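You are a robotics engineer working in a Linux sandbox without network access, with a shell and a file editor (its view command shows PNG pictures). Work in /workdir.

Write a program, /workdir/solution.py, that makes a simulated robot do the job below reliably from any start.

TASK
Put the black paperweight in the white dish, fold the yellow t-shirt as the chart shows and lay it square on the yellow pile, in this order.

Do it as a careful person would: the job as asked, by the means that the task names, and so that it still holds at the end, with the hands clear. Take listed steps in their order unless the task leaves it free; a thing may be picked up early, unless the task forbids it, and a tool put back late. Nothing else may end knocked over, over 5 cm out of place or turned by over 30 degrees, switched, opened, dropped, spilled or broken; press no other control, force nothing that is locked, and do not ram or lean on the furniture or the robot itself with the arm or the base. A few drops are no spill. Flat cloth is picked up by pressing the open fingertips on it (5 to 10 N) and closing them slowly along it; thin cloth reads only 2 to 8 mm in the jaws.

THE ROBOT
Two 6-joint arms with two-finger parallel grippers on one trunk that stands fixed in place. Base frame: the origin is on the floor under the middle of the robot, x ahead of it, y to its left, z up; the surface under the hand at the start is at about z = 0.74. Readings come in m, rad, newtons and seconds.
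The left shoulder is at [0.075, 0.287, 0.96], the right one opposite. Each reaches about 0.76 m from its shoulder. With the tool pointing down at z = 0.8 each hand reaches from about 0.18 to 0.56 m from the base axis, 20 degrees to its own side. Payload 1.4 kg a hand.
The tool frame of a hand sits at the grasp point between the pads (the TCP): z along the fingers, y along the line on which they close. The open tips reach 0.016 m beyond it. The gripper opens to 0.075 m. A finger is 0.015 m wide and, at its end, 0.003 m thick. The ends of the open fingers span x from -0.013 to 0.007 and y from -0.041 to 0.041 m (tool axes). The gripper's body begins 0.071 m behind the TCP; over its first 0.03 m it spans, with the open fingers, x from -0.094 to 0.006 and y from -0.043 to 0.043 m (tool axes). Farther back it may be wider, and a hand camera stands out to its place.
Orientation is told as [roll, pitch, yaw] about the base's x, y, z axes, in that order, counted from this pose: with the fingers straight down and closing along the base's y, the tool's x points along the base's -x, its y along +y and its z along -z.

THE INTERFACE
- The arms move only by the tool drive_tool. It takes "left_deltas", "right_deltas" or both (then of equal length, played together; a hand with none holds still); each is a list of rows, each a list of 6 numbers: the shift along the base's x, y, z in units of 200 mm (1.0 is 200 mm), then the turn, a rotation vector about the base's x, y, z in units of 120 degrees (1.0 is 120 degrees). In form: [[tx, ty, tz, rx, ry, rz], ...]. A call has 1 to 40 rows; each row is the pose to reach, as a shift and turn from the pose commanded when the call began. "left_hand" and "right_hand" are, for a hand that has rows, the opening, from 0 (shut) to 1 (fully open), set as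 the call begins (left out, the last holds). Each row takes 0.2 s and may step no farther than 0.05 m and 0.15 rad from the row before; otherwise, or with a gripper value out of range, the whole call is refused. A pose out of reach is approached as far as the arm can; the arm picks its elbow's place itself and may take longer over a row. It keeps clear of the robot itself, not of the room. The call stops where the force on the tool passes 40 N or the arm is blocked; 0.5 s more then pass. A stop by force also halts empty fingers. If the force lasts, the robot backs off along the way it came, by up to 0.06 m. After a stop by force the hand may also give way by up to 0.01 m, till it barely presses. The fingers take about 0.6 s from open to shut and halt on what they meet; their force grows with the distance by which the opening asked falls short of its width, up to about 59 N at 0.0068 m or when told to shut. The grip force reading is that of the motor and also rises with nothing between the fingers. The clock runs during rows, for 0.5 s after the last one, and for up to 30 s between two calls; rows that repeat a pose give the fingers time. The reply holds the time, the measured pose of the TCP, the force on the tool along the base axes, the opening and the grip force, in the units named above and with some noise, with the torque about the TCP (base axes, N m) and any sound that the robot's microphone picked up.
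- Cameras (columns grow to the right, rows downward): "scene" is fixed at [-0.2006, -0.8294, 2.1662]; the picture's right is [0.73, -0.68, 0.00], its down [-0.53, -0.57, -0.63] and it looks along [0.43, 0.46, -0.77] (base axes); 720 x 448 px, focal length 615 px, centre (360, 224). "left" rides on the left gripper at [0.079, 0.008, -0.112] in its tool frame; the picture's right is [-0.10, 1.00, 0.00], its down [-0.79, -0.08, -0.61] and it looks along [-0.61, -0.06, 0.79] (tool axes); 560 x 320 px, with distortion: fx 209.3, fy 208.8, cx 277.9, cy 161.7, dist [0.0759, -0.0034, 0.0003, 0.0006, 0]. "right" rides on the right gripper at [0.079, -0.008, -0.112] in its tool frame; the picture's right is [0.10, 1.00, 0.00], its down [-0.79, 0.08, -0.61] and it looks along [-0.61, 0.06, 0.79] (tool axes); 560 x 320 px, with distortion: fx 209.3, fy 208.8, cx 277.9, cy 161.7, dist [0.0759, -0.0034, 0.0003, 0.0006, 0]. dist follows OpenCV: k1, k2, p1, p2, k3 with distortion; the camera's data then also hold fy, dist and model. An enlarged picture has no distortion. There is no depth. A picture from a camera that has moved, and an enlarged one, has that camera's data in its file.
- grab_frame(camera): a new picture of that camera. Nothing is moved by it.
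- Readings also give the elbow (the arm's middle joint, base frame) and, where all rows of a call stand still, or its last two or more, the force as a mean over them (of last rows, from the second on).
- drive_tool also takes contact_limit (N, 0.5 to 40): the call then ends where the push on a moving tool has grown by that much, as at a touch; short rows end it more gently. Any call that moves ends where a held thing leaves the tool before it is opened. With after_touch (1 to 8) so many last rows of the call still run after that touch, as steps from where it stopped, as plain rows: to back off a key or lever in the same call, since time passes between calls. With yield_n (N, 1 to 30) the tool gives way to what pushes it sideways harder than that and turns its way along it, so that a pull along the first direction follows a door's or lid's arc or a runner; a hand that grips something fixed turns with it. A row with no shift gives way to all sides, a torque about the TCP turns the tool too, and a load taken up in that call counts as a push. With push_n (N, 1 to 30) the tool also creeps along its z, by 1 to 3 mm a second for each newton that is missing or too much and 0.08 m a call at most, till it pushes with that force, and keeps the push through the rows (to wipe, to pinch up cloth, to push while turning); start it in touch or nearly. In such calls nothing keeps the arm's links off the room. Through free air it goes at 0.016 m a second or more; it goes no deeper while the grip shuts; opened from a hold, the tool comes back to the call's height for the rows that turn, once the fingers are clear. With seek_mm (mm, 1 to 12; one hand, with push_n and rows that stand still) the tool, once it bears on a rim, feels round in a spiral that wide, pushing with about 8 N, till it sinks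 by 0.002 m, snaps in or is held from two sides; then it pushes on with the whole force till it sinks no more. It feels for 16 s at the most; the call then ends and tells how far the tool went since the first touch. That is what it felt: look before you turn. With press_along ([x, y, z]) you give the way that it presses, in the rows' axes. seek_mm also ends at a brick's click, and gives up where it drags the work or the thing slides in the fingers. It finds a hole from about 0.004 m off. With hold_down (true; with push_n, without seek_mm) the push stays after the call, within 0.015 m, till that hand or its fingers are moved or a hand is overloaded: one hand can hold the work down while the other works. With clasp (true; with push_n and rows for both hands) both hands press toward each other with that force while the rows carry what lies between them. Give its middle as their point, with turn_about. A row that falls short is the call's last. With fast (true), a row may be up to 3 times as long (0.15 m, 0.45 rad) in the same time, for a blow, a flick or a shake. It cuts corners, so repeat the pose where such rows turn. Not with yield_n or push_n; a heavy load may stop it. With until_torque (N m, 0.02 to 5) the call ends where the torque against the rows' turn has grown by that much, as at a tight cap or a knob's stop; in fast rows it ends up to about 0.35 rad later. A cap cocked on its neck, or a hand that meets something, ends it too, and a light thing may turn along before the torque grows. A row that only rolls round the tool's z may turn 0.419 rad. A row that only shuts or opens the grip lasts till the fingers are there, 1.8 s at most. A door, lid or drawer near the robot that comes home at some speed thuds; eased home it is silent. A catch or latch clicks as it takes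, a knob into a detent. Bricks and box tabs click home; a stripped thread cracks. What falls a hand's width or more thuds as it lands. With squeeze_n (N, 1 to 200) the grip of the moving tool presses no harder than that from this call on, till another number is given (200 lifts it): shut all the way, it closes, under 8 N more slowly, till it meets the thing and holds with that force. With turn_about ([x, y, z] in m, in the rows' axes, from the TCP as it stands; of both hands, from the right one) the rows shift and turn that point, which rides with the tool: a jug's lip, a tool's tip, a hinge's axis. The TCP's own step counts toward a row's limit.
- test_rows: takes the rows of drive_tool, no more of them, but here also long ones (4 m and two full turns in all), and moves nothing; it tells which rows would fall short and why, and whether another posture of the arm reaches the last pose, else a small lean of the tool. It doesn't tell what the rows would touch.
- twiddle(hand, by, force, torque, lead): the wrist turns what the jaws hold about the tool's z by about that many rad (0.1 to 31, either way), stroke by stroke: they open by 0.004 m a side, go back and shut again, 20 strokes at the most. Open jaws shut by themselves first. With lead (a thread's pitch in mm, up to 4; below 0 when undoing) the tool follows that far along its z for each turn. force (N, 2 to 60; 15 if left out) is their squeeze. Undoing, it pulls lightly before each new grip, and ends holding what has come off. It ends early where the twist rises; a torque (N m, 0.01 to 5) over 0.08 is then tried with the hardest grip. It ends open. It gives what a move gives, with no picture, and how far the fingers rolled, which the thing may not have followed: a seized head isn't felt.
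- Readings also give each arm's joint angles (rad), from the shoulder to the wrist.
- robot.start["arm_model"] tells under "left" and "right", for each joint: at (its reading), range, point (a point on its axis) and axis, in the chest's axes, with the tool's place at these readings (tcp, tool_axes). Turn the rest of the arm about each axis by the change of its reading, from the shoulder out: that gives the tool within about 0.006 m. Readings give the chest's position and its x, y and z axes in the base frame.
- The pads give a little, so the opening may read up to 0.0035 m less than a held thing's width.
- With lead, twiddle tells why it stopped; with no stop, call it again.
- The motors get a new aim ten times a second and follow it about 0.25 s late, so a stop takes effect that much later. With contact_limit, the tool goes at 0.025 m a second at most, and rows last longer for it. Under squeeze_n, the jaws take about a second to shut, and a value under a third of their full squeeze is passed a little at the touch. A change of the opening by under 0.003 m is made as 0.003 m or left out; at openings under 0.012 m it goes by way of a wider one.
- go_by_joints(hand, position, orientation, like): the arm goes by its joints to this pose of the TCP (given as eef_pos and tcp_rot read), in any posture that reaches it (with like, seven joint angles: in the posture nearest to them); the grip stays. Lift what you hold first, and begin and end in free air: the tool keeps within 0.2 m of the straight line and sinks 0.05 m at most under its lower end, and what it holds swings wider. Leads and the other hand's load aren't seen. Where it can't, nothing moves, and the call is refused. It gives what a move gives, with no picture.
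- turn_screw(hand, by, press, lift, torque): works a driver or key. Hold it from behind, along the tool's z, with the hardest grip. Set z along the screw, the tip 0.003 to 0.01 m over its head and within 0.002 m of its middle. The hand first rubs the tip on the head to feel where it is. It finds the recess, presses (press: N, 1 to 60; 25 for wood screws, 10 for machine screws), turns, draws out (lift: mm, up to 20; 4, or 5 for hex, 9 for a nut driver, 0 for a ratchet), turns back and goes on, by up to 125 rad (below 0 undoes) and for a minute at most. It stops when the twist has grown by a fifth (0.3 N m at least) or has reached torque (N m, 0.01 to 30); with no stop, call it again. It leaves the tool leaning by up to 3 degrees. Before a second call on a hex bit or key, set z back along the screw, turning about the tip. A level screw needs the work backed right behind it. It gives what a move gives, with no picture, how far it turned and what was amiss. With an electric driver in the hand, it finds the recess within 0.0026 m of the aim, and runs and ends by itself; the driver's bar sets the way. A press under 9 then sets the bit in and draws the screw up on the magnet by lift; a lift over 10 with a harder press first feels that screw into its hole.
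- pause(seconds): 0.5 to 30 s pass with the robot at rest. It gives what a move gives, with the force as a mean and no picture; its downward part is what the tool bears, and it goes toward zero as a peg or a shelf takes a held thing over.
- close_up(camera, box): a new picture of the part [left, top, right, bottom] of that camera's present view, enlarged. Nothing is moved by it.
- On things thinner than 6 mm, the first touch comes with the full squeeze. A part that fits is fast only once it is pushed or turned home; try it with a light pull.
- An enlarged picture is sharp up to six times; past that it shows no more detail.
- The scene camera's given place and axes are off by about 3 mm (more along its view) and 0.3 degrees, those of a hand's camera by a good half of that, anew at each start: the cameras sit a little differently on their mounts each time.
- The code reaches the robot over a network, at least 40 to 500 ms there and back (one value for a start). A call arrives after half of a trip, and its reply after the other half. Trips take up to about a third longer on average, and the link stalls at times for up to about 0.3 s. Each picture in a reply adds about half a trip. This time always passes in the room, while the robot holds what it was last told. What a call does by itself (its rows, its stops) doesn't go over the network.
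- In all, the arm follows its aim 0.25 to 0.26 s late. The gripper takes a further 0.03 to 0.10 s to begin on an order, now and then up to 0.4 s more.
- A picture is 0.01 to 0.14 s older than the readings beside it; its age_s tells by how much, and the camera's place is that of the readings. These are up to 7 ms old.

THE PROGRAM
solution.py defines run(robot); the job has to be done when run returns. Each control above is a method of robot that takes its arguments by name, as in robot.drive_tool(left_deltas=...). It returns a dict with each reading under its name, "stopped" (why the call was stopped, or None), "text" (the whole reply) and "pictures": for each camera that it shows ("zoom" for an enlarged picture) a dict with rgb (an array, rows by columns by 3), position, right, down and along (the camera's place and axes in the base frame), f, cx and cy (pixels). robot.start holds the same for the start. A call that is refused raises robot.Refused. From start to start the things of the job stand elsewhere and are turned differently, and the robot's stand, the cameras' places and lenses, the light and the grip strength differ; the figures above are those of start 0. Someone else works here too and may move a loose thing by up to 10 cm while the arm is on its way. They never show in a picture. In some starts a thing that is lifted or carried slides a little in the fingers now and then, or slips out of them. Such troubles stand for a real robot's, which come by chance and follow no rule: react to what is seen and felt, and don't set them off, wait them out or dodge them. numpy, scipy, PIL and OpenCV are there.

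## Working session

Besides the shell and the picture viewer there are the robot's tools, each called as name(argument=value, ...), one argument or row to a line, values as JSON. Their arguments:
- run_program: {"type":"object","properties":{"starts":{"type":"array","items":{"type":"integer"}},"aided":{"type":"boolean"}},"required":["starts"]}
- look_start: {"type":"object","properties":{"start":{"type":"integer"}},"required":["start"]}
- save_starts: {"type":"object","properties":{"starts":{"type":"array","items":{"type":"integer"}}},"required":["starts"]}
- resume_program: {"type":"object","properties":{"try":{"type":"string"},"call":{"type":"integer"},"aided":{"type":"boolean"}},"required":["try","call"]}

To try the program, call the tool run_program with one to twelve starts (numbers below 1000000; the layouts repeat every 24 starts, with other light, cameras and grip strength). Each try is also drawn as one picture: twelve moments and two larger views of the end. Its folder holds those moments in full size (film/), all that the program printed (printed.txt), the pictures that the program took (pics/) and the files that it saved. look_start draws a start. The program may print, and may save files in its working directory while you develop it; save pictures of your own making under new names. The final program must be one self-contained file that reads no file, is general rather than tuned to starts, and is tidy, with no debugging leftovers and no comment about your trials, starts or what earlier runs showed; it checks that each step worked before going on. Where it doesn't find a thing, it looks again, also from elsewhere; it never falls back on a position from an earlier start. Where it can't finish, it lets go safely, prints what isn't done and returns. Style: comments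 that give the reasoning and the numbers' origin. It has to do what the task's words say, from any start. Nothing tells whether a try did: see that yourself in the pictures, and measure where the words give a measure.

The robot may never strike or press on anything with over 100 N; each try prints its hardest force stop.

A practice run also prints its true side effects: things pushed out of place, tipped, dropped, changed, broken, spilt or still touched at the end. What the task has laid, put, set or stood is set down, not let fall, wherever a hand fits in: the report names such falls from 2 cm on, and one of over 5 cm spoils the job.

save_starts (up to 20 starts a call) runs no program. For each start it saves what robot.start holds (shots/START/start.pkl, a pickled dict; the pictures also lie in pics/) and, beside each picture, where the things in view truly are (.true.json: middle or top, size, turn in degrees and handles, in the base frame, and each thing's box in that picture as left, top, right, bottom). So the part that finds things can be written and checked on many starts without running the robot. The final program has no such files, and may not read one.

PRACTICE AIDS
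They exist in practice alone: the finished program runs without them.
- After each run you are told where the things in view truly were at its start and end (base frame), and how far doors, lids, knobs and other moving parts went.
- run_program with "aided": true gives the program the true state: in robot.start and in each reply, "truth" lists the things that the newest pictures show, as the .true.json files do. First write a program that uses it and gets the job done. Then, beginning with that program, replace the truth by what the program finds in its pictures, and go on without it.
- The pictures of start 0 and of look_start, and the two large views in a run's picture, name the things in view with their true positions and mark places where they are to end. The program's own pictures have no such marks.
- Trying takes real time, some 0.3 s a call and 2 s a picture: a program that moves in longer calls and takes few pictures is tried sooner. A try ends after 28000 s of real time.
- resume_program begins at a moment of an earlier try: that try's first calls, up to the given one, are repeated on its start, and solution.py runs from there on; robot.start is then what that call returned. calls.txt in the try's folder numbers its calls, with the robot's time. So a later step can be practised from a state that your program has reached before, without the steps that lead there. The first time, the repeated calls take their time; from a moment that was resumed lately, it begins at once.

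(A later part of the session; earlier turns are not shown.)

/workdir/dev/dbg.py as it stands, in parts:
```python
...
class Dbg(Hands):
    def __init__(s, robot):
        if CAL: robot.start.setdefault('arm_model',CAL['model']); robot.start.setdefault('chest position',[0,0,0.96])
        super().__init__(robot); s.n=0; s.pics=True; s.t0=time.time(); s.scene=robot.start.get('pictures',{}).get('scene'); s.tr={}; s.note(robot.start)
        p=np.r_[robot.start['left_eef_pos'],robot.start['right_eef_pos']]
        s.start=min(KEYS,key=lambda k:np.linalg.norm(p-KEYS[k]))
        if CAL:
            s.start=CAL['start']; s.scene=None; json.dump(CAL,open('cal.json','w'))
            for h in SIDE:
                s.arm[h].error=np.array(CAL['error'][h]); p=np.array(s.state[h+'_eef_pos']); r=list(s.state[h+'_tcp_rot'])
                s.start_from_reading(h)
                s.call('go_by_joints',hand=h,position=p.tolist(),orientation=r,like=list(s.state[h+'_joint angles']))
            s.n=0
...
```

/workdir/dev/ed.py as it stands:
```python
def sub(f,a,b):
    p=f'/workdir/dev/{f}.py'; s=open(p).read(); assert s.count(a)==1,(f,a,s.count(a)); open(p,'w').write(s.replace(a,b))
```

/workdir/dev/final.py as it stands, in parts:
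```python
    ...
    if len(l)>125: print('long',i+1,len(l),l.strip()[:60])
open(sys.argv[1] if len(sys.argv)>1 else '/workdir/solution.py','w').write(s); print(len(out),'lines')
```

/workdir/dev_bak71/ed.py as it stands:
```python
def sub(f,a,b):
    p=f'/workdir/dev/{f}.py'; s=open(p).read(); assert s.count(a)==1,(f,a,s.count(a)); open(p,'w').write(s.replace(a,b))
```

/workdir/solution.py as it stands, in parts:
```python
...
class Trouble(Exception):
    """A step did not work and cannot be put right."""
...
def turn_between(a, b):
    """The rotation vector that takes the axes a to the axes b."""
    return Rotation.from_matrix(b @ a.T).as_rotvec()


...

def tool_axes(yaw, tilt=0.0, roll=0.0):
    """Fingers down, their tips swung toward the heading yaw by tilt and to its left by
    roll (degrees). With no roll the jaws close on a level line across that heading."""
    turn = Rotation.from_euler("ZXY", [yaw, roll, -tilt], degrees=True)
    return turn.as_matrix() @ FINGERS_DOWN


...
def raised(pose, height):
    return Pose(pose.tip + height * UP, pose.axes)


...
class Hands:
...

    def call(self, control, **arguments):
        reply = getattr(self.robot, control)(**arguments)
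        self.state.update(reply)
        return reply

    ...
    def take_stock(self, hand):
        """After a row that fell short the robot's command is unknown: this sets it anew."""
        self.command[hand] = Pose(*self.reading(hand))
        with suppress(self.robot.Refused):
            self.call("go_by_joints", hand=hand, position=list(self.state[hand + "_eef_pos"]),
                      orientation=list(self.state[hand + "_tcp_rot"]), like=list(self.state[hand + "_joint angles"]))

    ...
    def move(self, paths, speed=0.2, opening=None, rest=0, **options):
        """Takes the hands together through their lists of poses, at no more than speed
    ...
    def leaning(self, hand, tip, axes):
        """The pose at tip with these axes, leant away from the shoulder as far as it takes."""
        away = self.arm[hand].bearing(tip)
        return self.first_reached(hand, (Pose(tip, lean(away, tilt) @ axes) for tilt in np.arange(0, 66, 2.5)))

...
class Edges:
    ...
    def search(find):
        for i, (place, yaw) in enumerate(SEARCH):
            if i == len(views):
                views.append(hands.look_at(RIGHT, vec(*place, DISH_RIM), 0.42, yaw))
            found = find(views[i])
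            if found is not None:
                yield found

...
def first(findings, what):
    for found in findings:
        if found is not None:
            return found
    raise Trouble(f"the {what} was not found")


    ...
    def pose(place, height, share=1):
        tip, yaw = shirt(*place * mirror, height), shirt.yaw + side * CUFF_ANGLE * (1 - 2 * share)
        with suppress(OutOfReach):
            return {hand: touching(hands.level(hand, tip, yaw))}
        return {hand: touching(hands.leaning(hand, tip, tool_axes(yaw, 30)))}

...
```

View /tmp/sheet078.png

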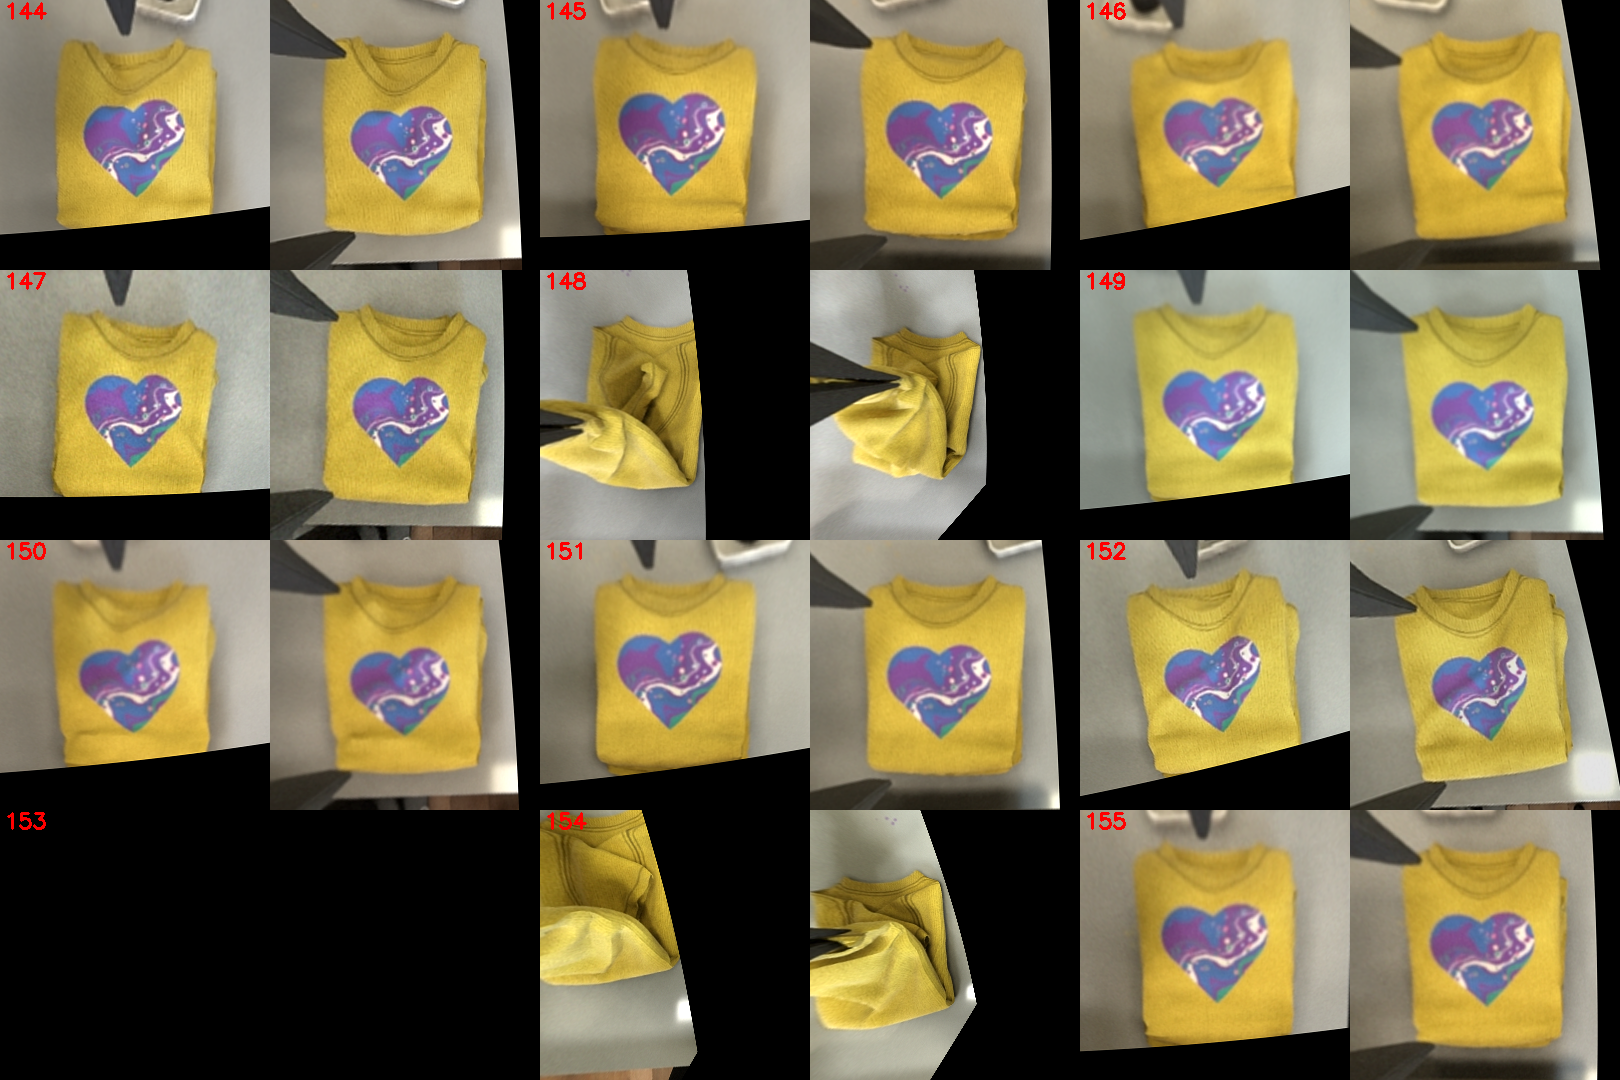

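View /workdir/runs/078_start148/film.png

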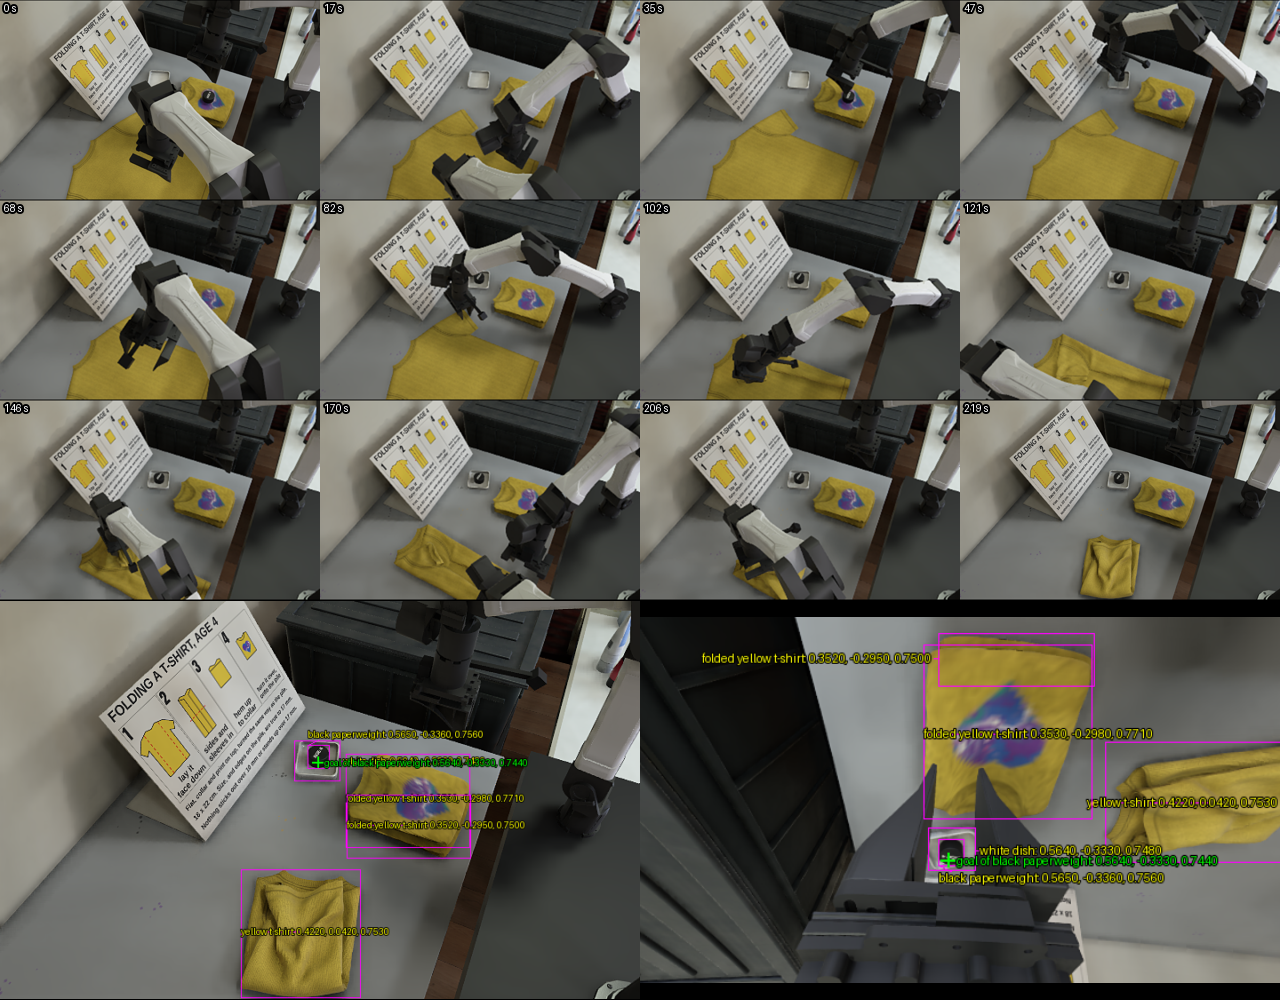

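```bash
cd /workdir/dev; cat > /tmp/e3.py <<'EOF'
from ed import sub
sub('core','''    def move(self, paths, speed=0.2, opening=None, rest=0, **options):
        """Takes the hands together through their lists of poses, at no more than speed
        (m/s), and stays for rest rows. The opening (m) is set first. Returns why the
        robot stopped short, or None."""''','''    def move(self, paths, speed=0.2, opening=None, rest=0, most_rows=40, **options):
        """Takes the hands together through their lists of poses, at no more than speed
        (m/s), and stays for rest rows. The opening (m) is set first. Returns why the
        robot stopped short, or None."""''')
sub('core','''            # A row lasts 0.2 s. A turn of 1 rad counts as a way of 0.25 m.
            way = max(max(np.linalg.norm(b.tip - a.tip), 0.25 * np.linalg.norm(turn_between(a.axes, b.axes)),
                          0.004 * abs(b.press - a.press)) for a, b in zip(starts, ends))
            steps = max(1, int(np.ceil(way / (0.2 * speed))))
''','''            # A row lasts 0.2 s.
            steps = max(1, int(np.ceil(max(map(way_between, starts, ends)) / (0.2 * speed))))
''')
sub('core','''            reply = self.call("drive_tool", **self.next_rows(commands), **options)
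''','''            try:
                reply = self.call("drive_tool", **self.next_rows(commands, most_rows), **options)
            except self.robot.Refused:
                # A call may be broken off midway; the move goes on from where it has got to.
                commands, shortfalls = pending[self.got_to(pending[:most_rows]):], shortfalls + 1
                if shortfalls >= 3:
                    raise
                continue
''')
sub('core','''                if shortfalls == 3 or len(commands) <= rest:''','''                if shortfalls >= 3 or len(commands) <= rest:''')
sub('core','''    def next_rows(self, commands):
        """Takes the rows of one call from the commands: up to 40, of 0.05 m and 0.15 rad at most."""''','''    def got_to(self, commands):
        """Reads the hands anew and returns the number of the command that they are nearest to."""
        self.call("pause", seconds=0.5)
        for hand in commands[0]:
            self.take_stock(hand)
        return np.argmin([sum(way_between(self.command[hand], pose) for hand, pose in command.items())
                          for command in commands])

    def next_rows(self, commands, most_rows):
        """Takes the rows of one call from the commands, each of 0.05 m and 0.15 rad at most."""''')
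sub('core','''        for _ in range(40):
            if not commands:''','''        for _ in range(most_rows):
            if not commands:''')
sub('core','''def between(a, b, share):''','''def way_between(a, b):
    """How far apart two poses are: a turn of 1 rad counts as 0.25 m, a newton as 0.004 m."""
    return max(np.linalg.norm(b.tip - a.tip), 0.25 * np.linalg.norm(turn_between(a.axes, b.axes)),
               0.004 * abs(b.press - a.press))


def between(a, b, share):''')
sub('job2','''    hands.move({hand: [path[0]] + [pose._replace(press=press) for pose in path] + [path[-1], raised(path[-1], 0.05)]
                for hand, path in paths.items()}, speed=0.08, tag='wiped')  #T''','''    # The stroke is long and slow, so it goes in calls of 3 s: the controller may break off a long one.
    hands.move({hand: [path[0]] + [pose._replace(press=press) for pose in path] + [path[-1], raised(path[-1], 0.05)]
                for hand, path in paths.items()}, speed=0.08, most_rows=15, tag='wiped')  #T''')
EOF
PYTHONPATH=. python3 /tmp/e3.py; cd /workdir; python3 dev/final.py; cp solution.py final_079.py
cat > /tmp/ft.py <<'EOF'
# Fake robot: same rows as the previous build, and a call that is broken off midway.
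import pickle,numpy as np
from scipy.spatial.transform import Rotation as R
def load(f):
    G={}; exec(open(f).read(),G); return G
class Rob:
    class Refused(Exception): pass
    def __init__(s,G,brk=()):
        s.start=pickle.load(open('/workdir/shots/95/start.pkl','rb')); s.G=G; s.n=0; s.brk=brk; s.log=[]
        s.p=np.array(s.start['left_eef_pos']); s.r=R.from_euler('xyz',s.start['left_tcp_rot']); s.calls=[]
    def rep(s): return {'left_eef_pos':s.p.copy(),'left_tcp_rot':s.r.as_euler('xyz'),'stopped':None,'text':''}
    def pause(s,seconds): return s.rep()
    def go_by_joints(s,**k): return s.rep()
    def drive_tool(s,left_deltas,**k):
        s.n+=1; p,r=s.p,s.r; s.calls.append(len(left_deltas))
        for i,d in enumerate(np.array(left_deltas)):
            if s.n in s.brk and i==7: raise s.Refused('off')
            q,t=p+0.2*d[:3],R.from_rotvec(d[3:]*np.radians(120))*r
            assert np.linalg.norm(q-s.p)<0.05 and (t*s.r.inv()).magnitude()<0.15
            s.p,s.r=q,t; s.log.append(q)
        return s.rep()
def go(f,brk=()):
    G=load(f); r=Rob(G,brk); h=G['Hands'](r); v=G['vec']
    path=[h.leaning('left',v(0.5-0.02*i,0.1-0.01*i,0.745),G['tool_axes'](70-30*i)) for i in range(7)]
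    G['wipe'](h,{'left':path},0.075,3); return np.array(r.log),r.calls
a,ca=go('/workdir/final_078.py'); b,cb=go('/workdir/solution.py'); c,cc=go('/workdir/solution.py',(3,5))
print(ca,cb,cc,np.abs(a-b).max(),np.abs(a[-1]-c[-1]).max(),len(a),len(c))
EOF
python3 /tmp/ft.py
# practice copy that ends by itself before the deadline
python3 - <<'EOF'
import calendar
s=open('/workdir/final_079.py').read(); t=calendar.timegm((__import__('time').gmtime().tm_year,12,25,12,33,0))
a='    def call(self, control, **arguments):\n'; assert s.count(a)==1
s=s.replace(a,a+f'        if __import__("time").time() > {t}:\n            raise Trouble("the practice time is over")\n')
open('/workdir/solution.py','w').write(s); print(t-__import__('time').time())
EOF
python3 /tmp/ft.py
```

```text
unused arg everywhere v
unused def run
1501 lines
[17, 40, 24] [17, 15, 15, 15, 15, 4] [17, 15, 15, 15, 15, 15, 7] 0.0 0.0 81 83
2691.8753955364227
[17, 40, 24] [17, 15, 15, 15, 15, 4] [17, 15, 15, 15, 15, 15, 7] 0.0 0.0 81 83
```

```bash
cd /workdir; python3 - <<'EOF'
import re
s=open('solution.py').read(); m=re.search(r'time\(\) > (\d+)',s); open('solution.py','w').write(s.replace(m[1],str(int(m[1])-60)))
EOF
diff final_079.py solution.py
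```

```text
209a210,211
>         if __import__("time").time() > 1798201920:
>             raise Trouble("the practice time is over")
```

run_program(
  starts=[108,109,111,113,115,119,172,177,178],
  aided=false,
)

```text
start 108: the program ran to its end; ended at 303 s after 140 calls; force stops 0; side effects: none; picture: runs/079_start108/film.png
truly, at the start (base frame, m): black paperweight middle [0.385, -0.256, 0.794], turned -91.0 degrees; tee dish top [0.634, -0.233, 0.744], turned -73.0 degrees; yellow t-shirt middle [0.489, 0.135, 0.742], its own corners (two of the hem, then the upper outer ends) [[0.255, -0.028, 0.742], [0.26, 0.304, 0.742], [0.608, 0.385, 0.743], [0.6, -0.119, 0.743]], the middle of its top edge [0.692, 0.132, 0.742], 100% lying open; folded yellow t-shirt middle [0.403, -0.26, 0.771], turned -90.0 degrees; folded yellow t-shirt middle [0.402, -0.257, 0.75], turned -92.0 degrees; white dish middle [0.634, -0.233, 0.748], turned -73.0 degrees
truly, at the end (base frame, m): black paperweight middle [0.641, -0.228, 0.756], turned -91.0 degrees; tee dish top [0.634, -0.233, 0.744], turned -73.0 degrees; yellow t-shirt middle [0.383, -0.262, 0.796], its own corners (two of the hem, then the upper outer ends) [[0.476, -0.227, 0.783], [0.454, -0.317, 0.792], [0.43, -0.205, 0.793], [0.43, -0.265, 0.794]], the middle of its top edge [0.499, -0.258, 0.783], 28% lying open; folded yellow t-shirt middle [0.403, -0.26, 0.771], turned -90.0 degrees; folded yellow t-shirt middle [0.402, -0.257, 0.75], turned -92.0 degrees; white dish middle [0.634, -0.233, 0.748], turned -73.0 degrees
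The paperweight is in the dish, and the shirt lies folded on the pile.

start 109: the program ran to its end; ended at 334 s after 154 calls; force stops 0; side effects: none; picture: runs/079_start109/film.png
truly, at the start (base frame, m): black paperweight middle [0.396, -0.258, 0.794], turned -85.0 degrees; tee dish top [0.655, -0.275, 0.744], turned -100.0 degrees; yellow t-shirt middle [0.502, 0.149, 0.742], its own corners (two of the hem, then the upper outer ends) [[0.273, -0.021, 0.742], [0.268, 0.312, 0.742], [0.613, 0.403, 0.743], [0.621, -0.102, 0.743]], the middle of its top edge [0.705, 0.152, 0.742], 100% lying open; folded yellow t-shirt middle [0.414, -0.26, 0.771], turned -84.0 degrees; folded yellow t-shirt middle [0.415, -0.253, 0.75], turned -86.0 degrees; white dish middle [0.655, -0.275, 0.748], turned -100.0 degrees
truly, at the end (base frame, m): black paperweight middle [0.651, -0.274, 0.756], turned -90.0 degrees; tee dish top [0.655, -0.275, 0.744], turned -100.0 degrees; yellow t-shirt middle [0.397, -0.257, 0.795], its own corners (two of the hem, then the upper outer ends) [[0.472, -0.204, 0.791], [0.485, -0.294, 0.784], [0.428, -0.191, 0.797], [0.448, -0.295, 0.801]], the middle of its top edge [0.513, -0.23, 0.783], 27% lying open; folded yellow t-shirt middle [0.414, -0.26, 0.771], turned -84.0 degrees; folded yellow t-shirt middle [0.415, -0.253, 0.75], turned -86.0 degrees; white dish middle [0.655, -0.275, 0.748], turned -100.0 degrees; tote lid middle [0.545, -0.725, 0.886], turned 180.0 degrees
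The paperweight is in the dish, and the shirt lies folded on the pile.

start 111: the program ran to its end; ended at 322 s after 144 calls; force stops 0; side effects: none; picture: runs/079_start111/film.png
truly, at the start (base frame, m): black paperweight middle [0.395, -0.28, 0.794], turned -94.0 degrees; tee dish top [0.62, -0.242, 0.744], turned -101.0 degrees; yellow t-shirt middle [0.526, 0.14, 0.742], its own corners (two of the hem, then the upper outer ends) [[0.295, -0.027, 0.742], [0.295, 0.306, 0.742], [0.641, 0.392, 0.743], [0.641, -0.113, 0.743]], the middle of its top edge [0.729, 0.14, 0.742], 100% lying open; folded yellow t-shirt middle [0.413, -0.284, 0.771], turned -93.0 degrees; folded yellow t-shirt middle [0.411, -0.283, 0.75], turned -95.0 degrees; white dish middle [0.62, -0.242, 0.748], turned -101.0 degrees
truly, at the end (base frame, m): black paperweight middle [0.621, -0.245, 0.756], turned -91.0 degrees; tee dish top [0.62, -0.242, 0.744], turned -101.0 degrees; yellow t-shirt middle [0.402, -0.279, 0.795], its own corners (two of the hem, then the upper outer ends) [[0.491, -0.23, 0.786], [0.482, -0.319, 0.795], [0.451, -0.243, 0.796], [0.454, -0.319, 0.805]], the middle of its top edge [0.515, -0.28, 0.783], 27% lying open; folded yellow t-shirt middle [0.413, -0.284, 0.771], turned -92.0 degrees; folded yellow t-shirt middle [0.411, -0.283, 0.75], turned -95.0 degrees; white dish middle [0.62, -0.242, 0.748], turned -101.0 degrees; tote lid middle [0.545, -0.725, 0.886], turned 180.0 degrees
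The paperweight is in the dish, and the shirt lies folded on the pile.

start 113: the program ran to its end; ended at 295 s after 146 calls; force stops 0; side effects: none; picture: runs/079_start113/film.png
truly, at the start (base frame, m): black paperweight middle [0.299, -0.284, 0.794], turned -90.0 degrees; tee dish top [0.549, -0.294, 0.744], turned -69.0 degrees; yellow t-shirt middle [0.41, 0.143, 0.742], its own corners (two of the hem, then the upper outer ends) [[0.176, -0.02, 0.742], [0.181, 0.313, 0.742], [0.529, 0.393, 0.743], [0.521, -0.111, 0.743]], the middle of its top edge [0.613, 0.14, 0.742], 100% lying open; folded yellow t-shirt middle [0.317, -0.287, 0.771], turned -89.0 degrees; folded yellow t-shirt middle [0.315, -0.284, 0.75], turned -91.0 degrees; white dish middle [0.549, -0.294, 0.748], turned -69.0 degrees; folding chart middle [0.73, -0.22, 0.873], turned -92.0 degrees
truly, at the end (base frame, m): black paperweight middle [0.549, -0.295, 0.756], turned -92.0 degrees; tee dish top [0.549, -0.294, 0.744], turned -69.0 degrees; yellow t-shirt middle [0.3, -0.289, 0.797], its own corners (two of the hem, then the upper outer ends) [[0.381, -0.262, 0.794], [0.374, -0.32, 0.79], [0.342, -0.226, 0.799], [0.345, -0.344, 0.816]], the middle of its top edge [0.413, -0.282, 0.783], 27% lying open; folded yellow t-shirt middle [0.317, -0.287, 0.771], turned -89.0 degrees; folded yellow t-shirt middle [0.315, -0.284, 0.75], turned -91.0 degrees; white dish middle [0.549, -0.294, 0.748], turned -69.0 degrees; tote lid middle [0.445, -0.725, 0.886], turned 180.0 degrees
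The paperweight is in the dish, and the shirt lies folded on the pile.

start 115: the program ran to its end; ended at 298 s after 147 calls; force stops 0; side effects: none; picture: runs/079_start115/film.png
truly, at the start (base frame, m): black paperweight middle [0.284, -0.255, 0.794], turned -91.0 degrees; tee dish top [0.501, -0.233, 0.744], turned -91.0 degrees; yellow t-shirt middle [0.401, 0.144, 0.742], its own corners (two of the hem, then the upper outer ends) [[0.168, -0.021, 0.742], [0.171, 0.312, 0.742], [0.518, 0.395, 0.743], [0.514, -0.109, 0.743]], the middle of its top edge [0.604, 0.142, 0.742], 100% lying open; folded yellow t-shirt middle [0.302, -0.258, 0.771], turned -90.0 degrees; folded yellow t-shirt middle [0.3, -0.256, 0.75], turned -92.0 degrees; white dish middle [0.501, -0.233, 0.748], turned -91.0 degrees; folding chart middle [0.713, -0.242, 0.873], turned -90.0 degrees
truly, at the end (base frame, m): black paperweight middle [0.5, -0.231, 0.756], turned -93.0 degrees; tee dish top [0.501, -0.233, 0.744], turned -91.0 degrees; yellow t-shirt middle [0.298, -0.261, 0.796], its own corners (two of the hem, then the upper outer ends) [[0.357, -0.228, 0.803], [0.379, -0.316, 0.783], [0.34, -0.206, 0.806], [0.369, -0.293, 0.8]], the middle of its top edge [0.412, -0.263, 0.783], 28% lying open; folded yellow t-shirt middle [0.302, -0.258, 0.771], turned -90.0 degrees; folded yellow t-shirt middle [0.3, -0.256, 0.75], turned -92.0 degrees; cup divider middle [0.299, 0.58, 0.778], turned -90.0 degrees; cup divider middle [0.259, 0.58, 0.778], turned -90.0 degrees; cup divider middle [0.339, 0.58, 0.778], turned -90.0 degrees; divider block middle [0.3, 0.58, 0.75], turned -90.0 degrees; white dish middle [0.501, -0.233, 0.748], turned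 -91.0 degrees; blank panel middle [0.46, 0.64, 0.818], turned -90.0 degrees; panel rest middle [0.46, 0.64, 0.757], turned -90.0 degrees; split cup middle [0.3, 0.695, 0.764], turned -98.0 degrees; tote lid middle [0.445, -0.725, 0.886], turned 180.0 degrees; folding chart middle [0.713, -0.242, 0.873], turned -90.0 degrees
The paperweight is in the dish, and the shirt lies folded on the pile.

start 119: the program ran to its end; ended at 318 s after 146 calls; force stops 0; side effects: none; picture: runs/079_start119/film.png
truly, at the start (base frame, m): black paperweight middle [0.347, -0.34, 0.794], turned -87.0 degrees; tee dish top [0.566, -0.33, 0.744], turned -92.0 degrees; yellow t-shirt middle [0.442, 0.105, 0.742], its own corners (two of the hem, then the upper outer ends) [[0.214, -0.066, 0.742], [0.208, 0.267, 0.742], [0.552, 0.359, 0.743], [0.562, -0.145, 0.743]], the middle of its top edge [0.645, 0.109, 0.742], 100% lying open; folded yellow t-shirt middle [0.365, -0.342, 0.771], turned -86.0 degrees; folded yellow t-shirt middle [0.365, -0.337, 0.75], turned -88.0 degrees; white dish middle [0.566, -0.33, 0.748], turned -92.0 degrees
truly, at the end (base frame, m): black paperweight middle [0.565, -0.332, 0.756], turned -83.0 degrees; tee dish top [0.566, -0.33, 0.744], turned -92.0 degrees; yellow t-shirt middle [0.346, -0.339, 0.796], its own corners (two of the hem, then the upper outer ends) [[0.439, -0.292, 0.785], [0.42, -0.4, 0.792], [0.393, -0.291, 0.798], [0.403, -0.364, 0.8]], the middle of its top edge [0.463, -0.324, 0.784], 26% lying open; folded yellow t-shirt middle [0.365, -0.342, 0.771], turned -86.0 degrees; folded yellow t-shirt middle [0.365, -0.337, 0.75], turned -88.0 degrees; white dish middle [0.566, -0.33, 0.748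], turned -92.0 degrees; blank panel middle [0.51, 0.59, 0.818], turned -90.0 degrees
The paperweight is in the dish, and the shirt lies folded on the pile.

start 172: the program ran to its end; ended at 315 s after 141 calls; force stops 0; side effects: none; picture: runs/079_start172/film.png
truly, at the start (base frame, m): black paperweight middle [0.335, -0.295, 0.794], turned -90.0 degrees; tee dish top [0.564, -0.333, 0.744], turned -71.0 degrees; yellow t-shirt middle [0.447, 0.089, 0.742], its own corners (two of the hem, then the upper outer ends) [[0.217, -0.08, 0.742], [0.214, 0.253, 0.742], [0.56, 0.342, 0.743], [0.564, -0.163, 0.743]], the middle of its top edge [0.65, 0.091, 0.742], 100% lying open; folded yellow t-shirt middle [0.353, -0.298, 0.771], turned -89.0 degrees; folded yellow t-shirt middle [0.352, -0.295, 0.75], turned -91.0 degrees; white dish middle [0.564, -0.333, 0.748], turned -71.0 degrees; folding chart middle [0.762, -0.267, 0.873], turned -91.0 degrees
truly, at the end (base frame, m): black paperweight middle [0.563, -0.331, 0.756], turned -93.0 degrees; tee dish top [0.564, -0.333, 0.744], turned -71.0 degrees; yellow t-shirt middle [0.339, -0.296, 0.796], its own corners (two of the hem, then the upper outer ends) [[0.432, -0.243, 0.783], [0.42, -0.336, 0.785], [0.379, -0.238, 0.794], [0.37, -0.352, 0.801]], the middle of its top edge [0.453, -0.302, 0.783], 25% lying open; folded yellow t-shirt middle [0.353, -0.298, 0.771], turned -89.0 degrees; folded yellow t-shirt middle [0.352, -0.295, 0.75], turned -91.0 degrees; white dish middle [0.564, -0.333, 0.748], turned -71.0 degrees
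The paperweight is in the dish, and the shirt lies folded on the pile.

start 177: the program ran to its end; ended at 345 s after 150 calls; force stops 0; side effects: none; picture: runs/079_start177/film.png
truly, at the start (base frame, m): black paperweight middle [0.338, -0.316, 0.794], turned -94.0 degrees; tee dish top [0.555, -0.308, 0.744], turned -91.0 degrees; yellow t-shirt middle [0.476, 0.14, 0.742], its own corners (two of the hem, then the upper outer ends) [[0.245, -0.027, 0.742], [0.245, 0.306, 0.742], [0.591, 0.392, 0.743], [0.591, -0.113, 0.743]], the middle of its top edge [0.679, 0.14, 0.742], 100% lying open; folded yellow t-shirt middle [0.355, -0.321, 0.771], turned -93.0 degrees; folded yellow t-shirt middle [0.354, -0.32, 0.75], turned -95.0 degrees; white dish middle [0.555, -0.308, 0.748], turned -91.0 degrees; folding chart middle [0.773, -0.216, 0.873], turned -95.0 degrees
truly, at the end (base frame, m): black paperweight middle [0.552, -0.312, 0.756], turned -92.0 degrees; tee dish top [0.555, -0.308, 0.744], turned -91.0 degrees; yellow t-shirt middle [0.339, -0.318, 0.797], its own corners (two of the hem, then the upper outer ends) [[0.428, -0.286, 0.788], [0.41, -0.366, 0.788], [0.389, -0.258, 0.795], [0.372, -0.381, 0.81]], the middle of its top edge [0.454, -0.31, 0.783], 25% lying open; folded yellow t-shirt middle [0.355, -0.321, 0.771], turned -93.0 degrees; folded yellow t-shirt middle [0.354, -0.32, 0.75], turned -95.0 degrees; cup divider middle [0.349, 0.58, 0.778], turned -90.0 degrees; cup divider middle [0.389, 0.58, 0.778], turned -90.0 degrees; divider block middle [0.35, 0.58, 0.75], turned -90.0 degrees; white dish middle [0.555, -0.308, 0.748], turned -91.0 degrees; blank panel middle [0.51, 0.64, 0.818], turned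 -90.0 degrees; split cup middle [0.35, 0.695, 0.764], turned -98.0 degrees; panel rest middle [0.51, 0.64, 0.757], turned -90.0 degrees; tote lid middle [0.495, -0.725, 0.886], turned 180.0 degrees
The paperweight is in the dish, and the shirt lies folded on the pile.

start 178: the program ran to its end; ended at 309 s after 152 calls; force stops 0; side effects: none; picture: runs/079_start178/film.png
truly, at the start (base frame, m): black paperweight middle [0.354, -0.293, 0.794], turned -90.0 degrees; tee dish top [0.611, -0.333, 0.744], turned -77.0 degrees; yellow t-shirt middle [0.445, 0.088, 0.742], its own corners (two of the hem, then the upper outer ends) [[0.221, -0.088, 0.742], [0.207, 0.245, 0.742], [0.549, 0.345, 0.743], [0.57, -0.159, 0.743]], the middle of its top edge [0.648, 0.097, 0.742], 100% lying open; folded yellow t-shirt middle [0.372, -0.295, 0.771], turned -88.0 degrees; folded yellow t-shirt middle [0.37, -0.292, 0.75], turned -91.0 degrees
truly, at the end (base frame, m): black paperweight middle [0.612, -0.335, 0.756], turned -95.0 degrees; tee dish top [0.611, -0.333, 0.744], turned -77.0 degrees; yellow t-shirt middle [0.368, -0.293, 0.795], its own corners (two of the hem, then the upper outer ends) [[0.455, -0.226, 0.783], [0.435, -0.352, 0.783], [0.422, -0.244, 0.798], [0.434, -0.295, 0.791]], the middle of its top edge [0.483, -0.282, 0.783], 26% lying open; folded yellow t-shirt middle [0.371, -0.295, 0.771], turned -88.0 degrees; folded yellow t-shirt middle [0.37, -0.292, 0.75], turned -91.0 degrees; cup divider middle [0.309, 0.53, 0.778], turned -90.0 degrees; cup divider middle [0.349, 0.53, 0.778], turned -90.0 degrees; cup divider middle [0.389, 0.53, 0.778], turned -90.0 degrees; divider block middle [0.35, 0.53,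 0.75], turned -90.0 degrees; blank panel middle [0.51, 0.59, 0.818], turned -90.0 degrees; split cup middle [0.35, 0.645, 0.764], turned -98.0 degrees; panel rest middle [0.51, 0.59, 0.757], turned -90.0 degrees; white dish middle [0.611, -0.333, 0.748], turned -77.0 degrees
The paperweight is in the dish, and the shirt lies folded on the pile.
```

```bash
cd /workdir; cp final_079.py solution.py; python3 -c "compile(open('solution.py').read(),'s','exec')"; grep -c "practice\|dbg\|#D\|#T" solution.py; r=$(ls -d runs/*_start178 | tail -1 | cut -d/ -f2 | cut -d_ -f1); timeout 25 python3 dev/fin.py $r; cp /tmp/sheet.png /tmp/sheet079.png
```

```text
0
```

View /tmp/sheet079.png

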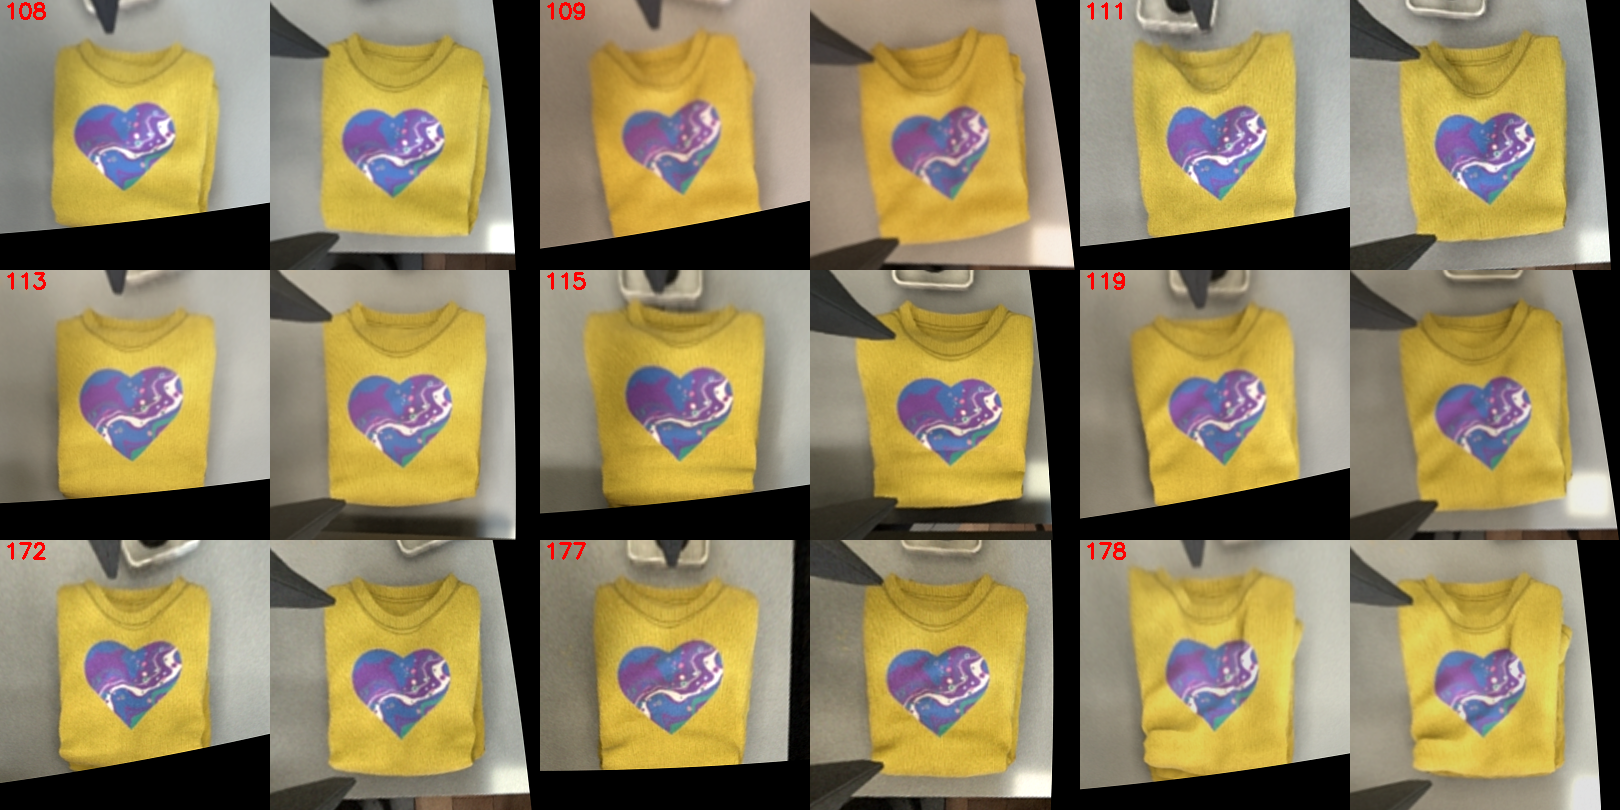

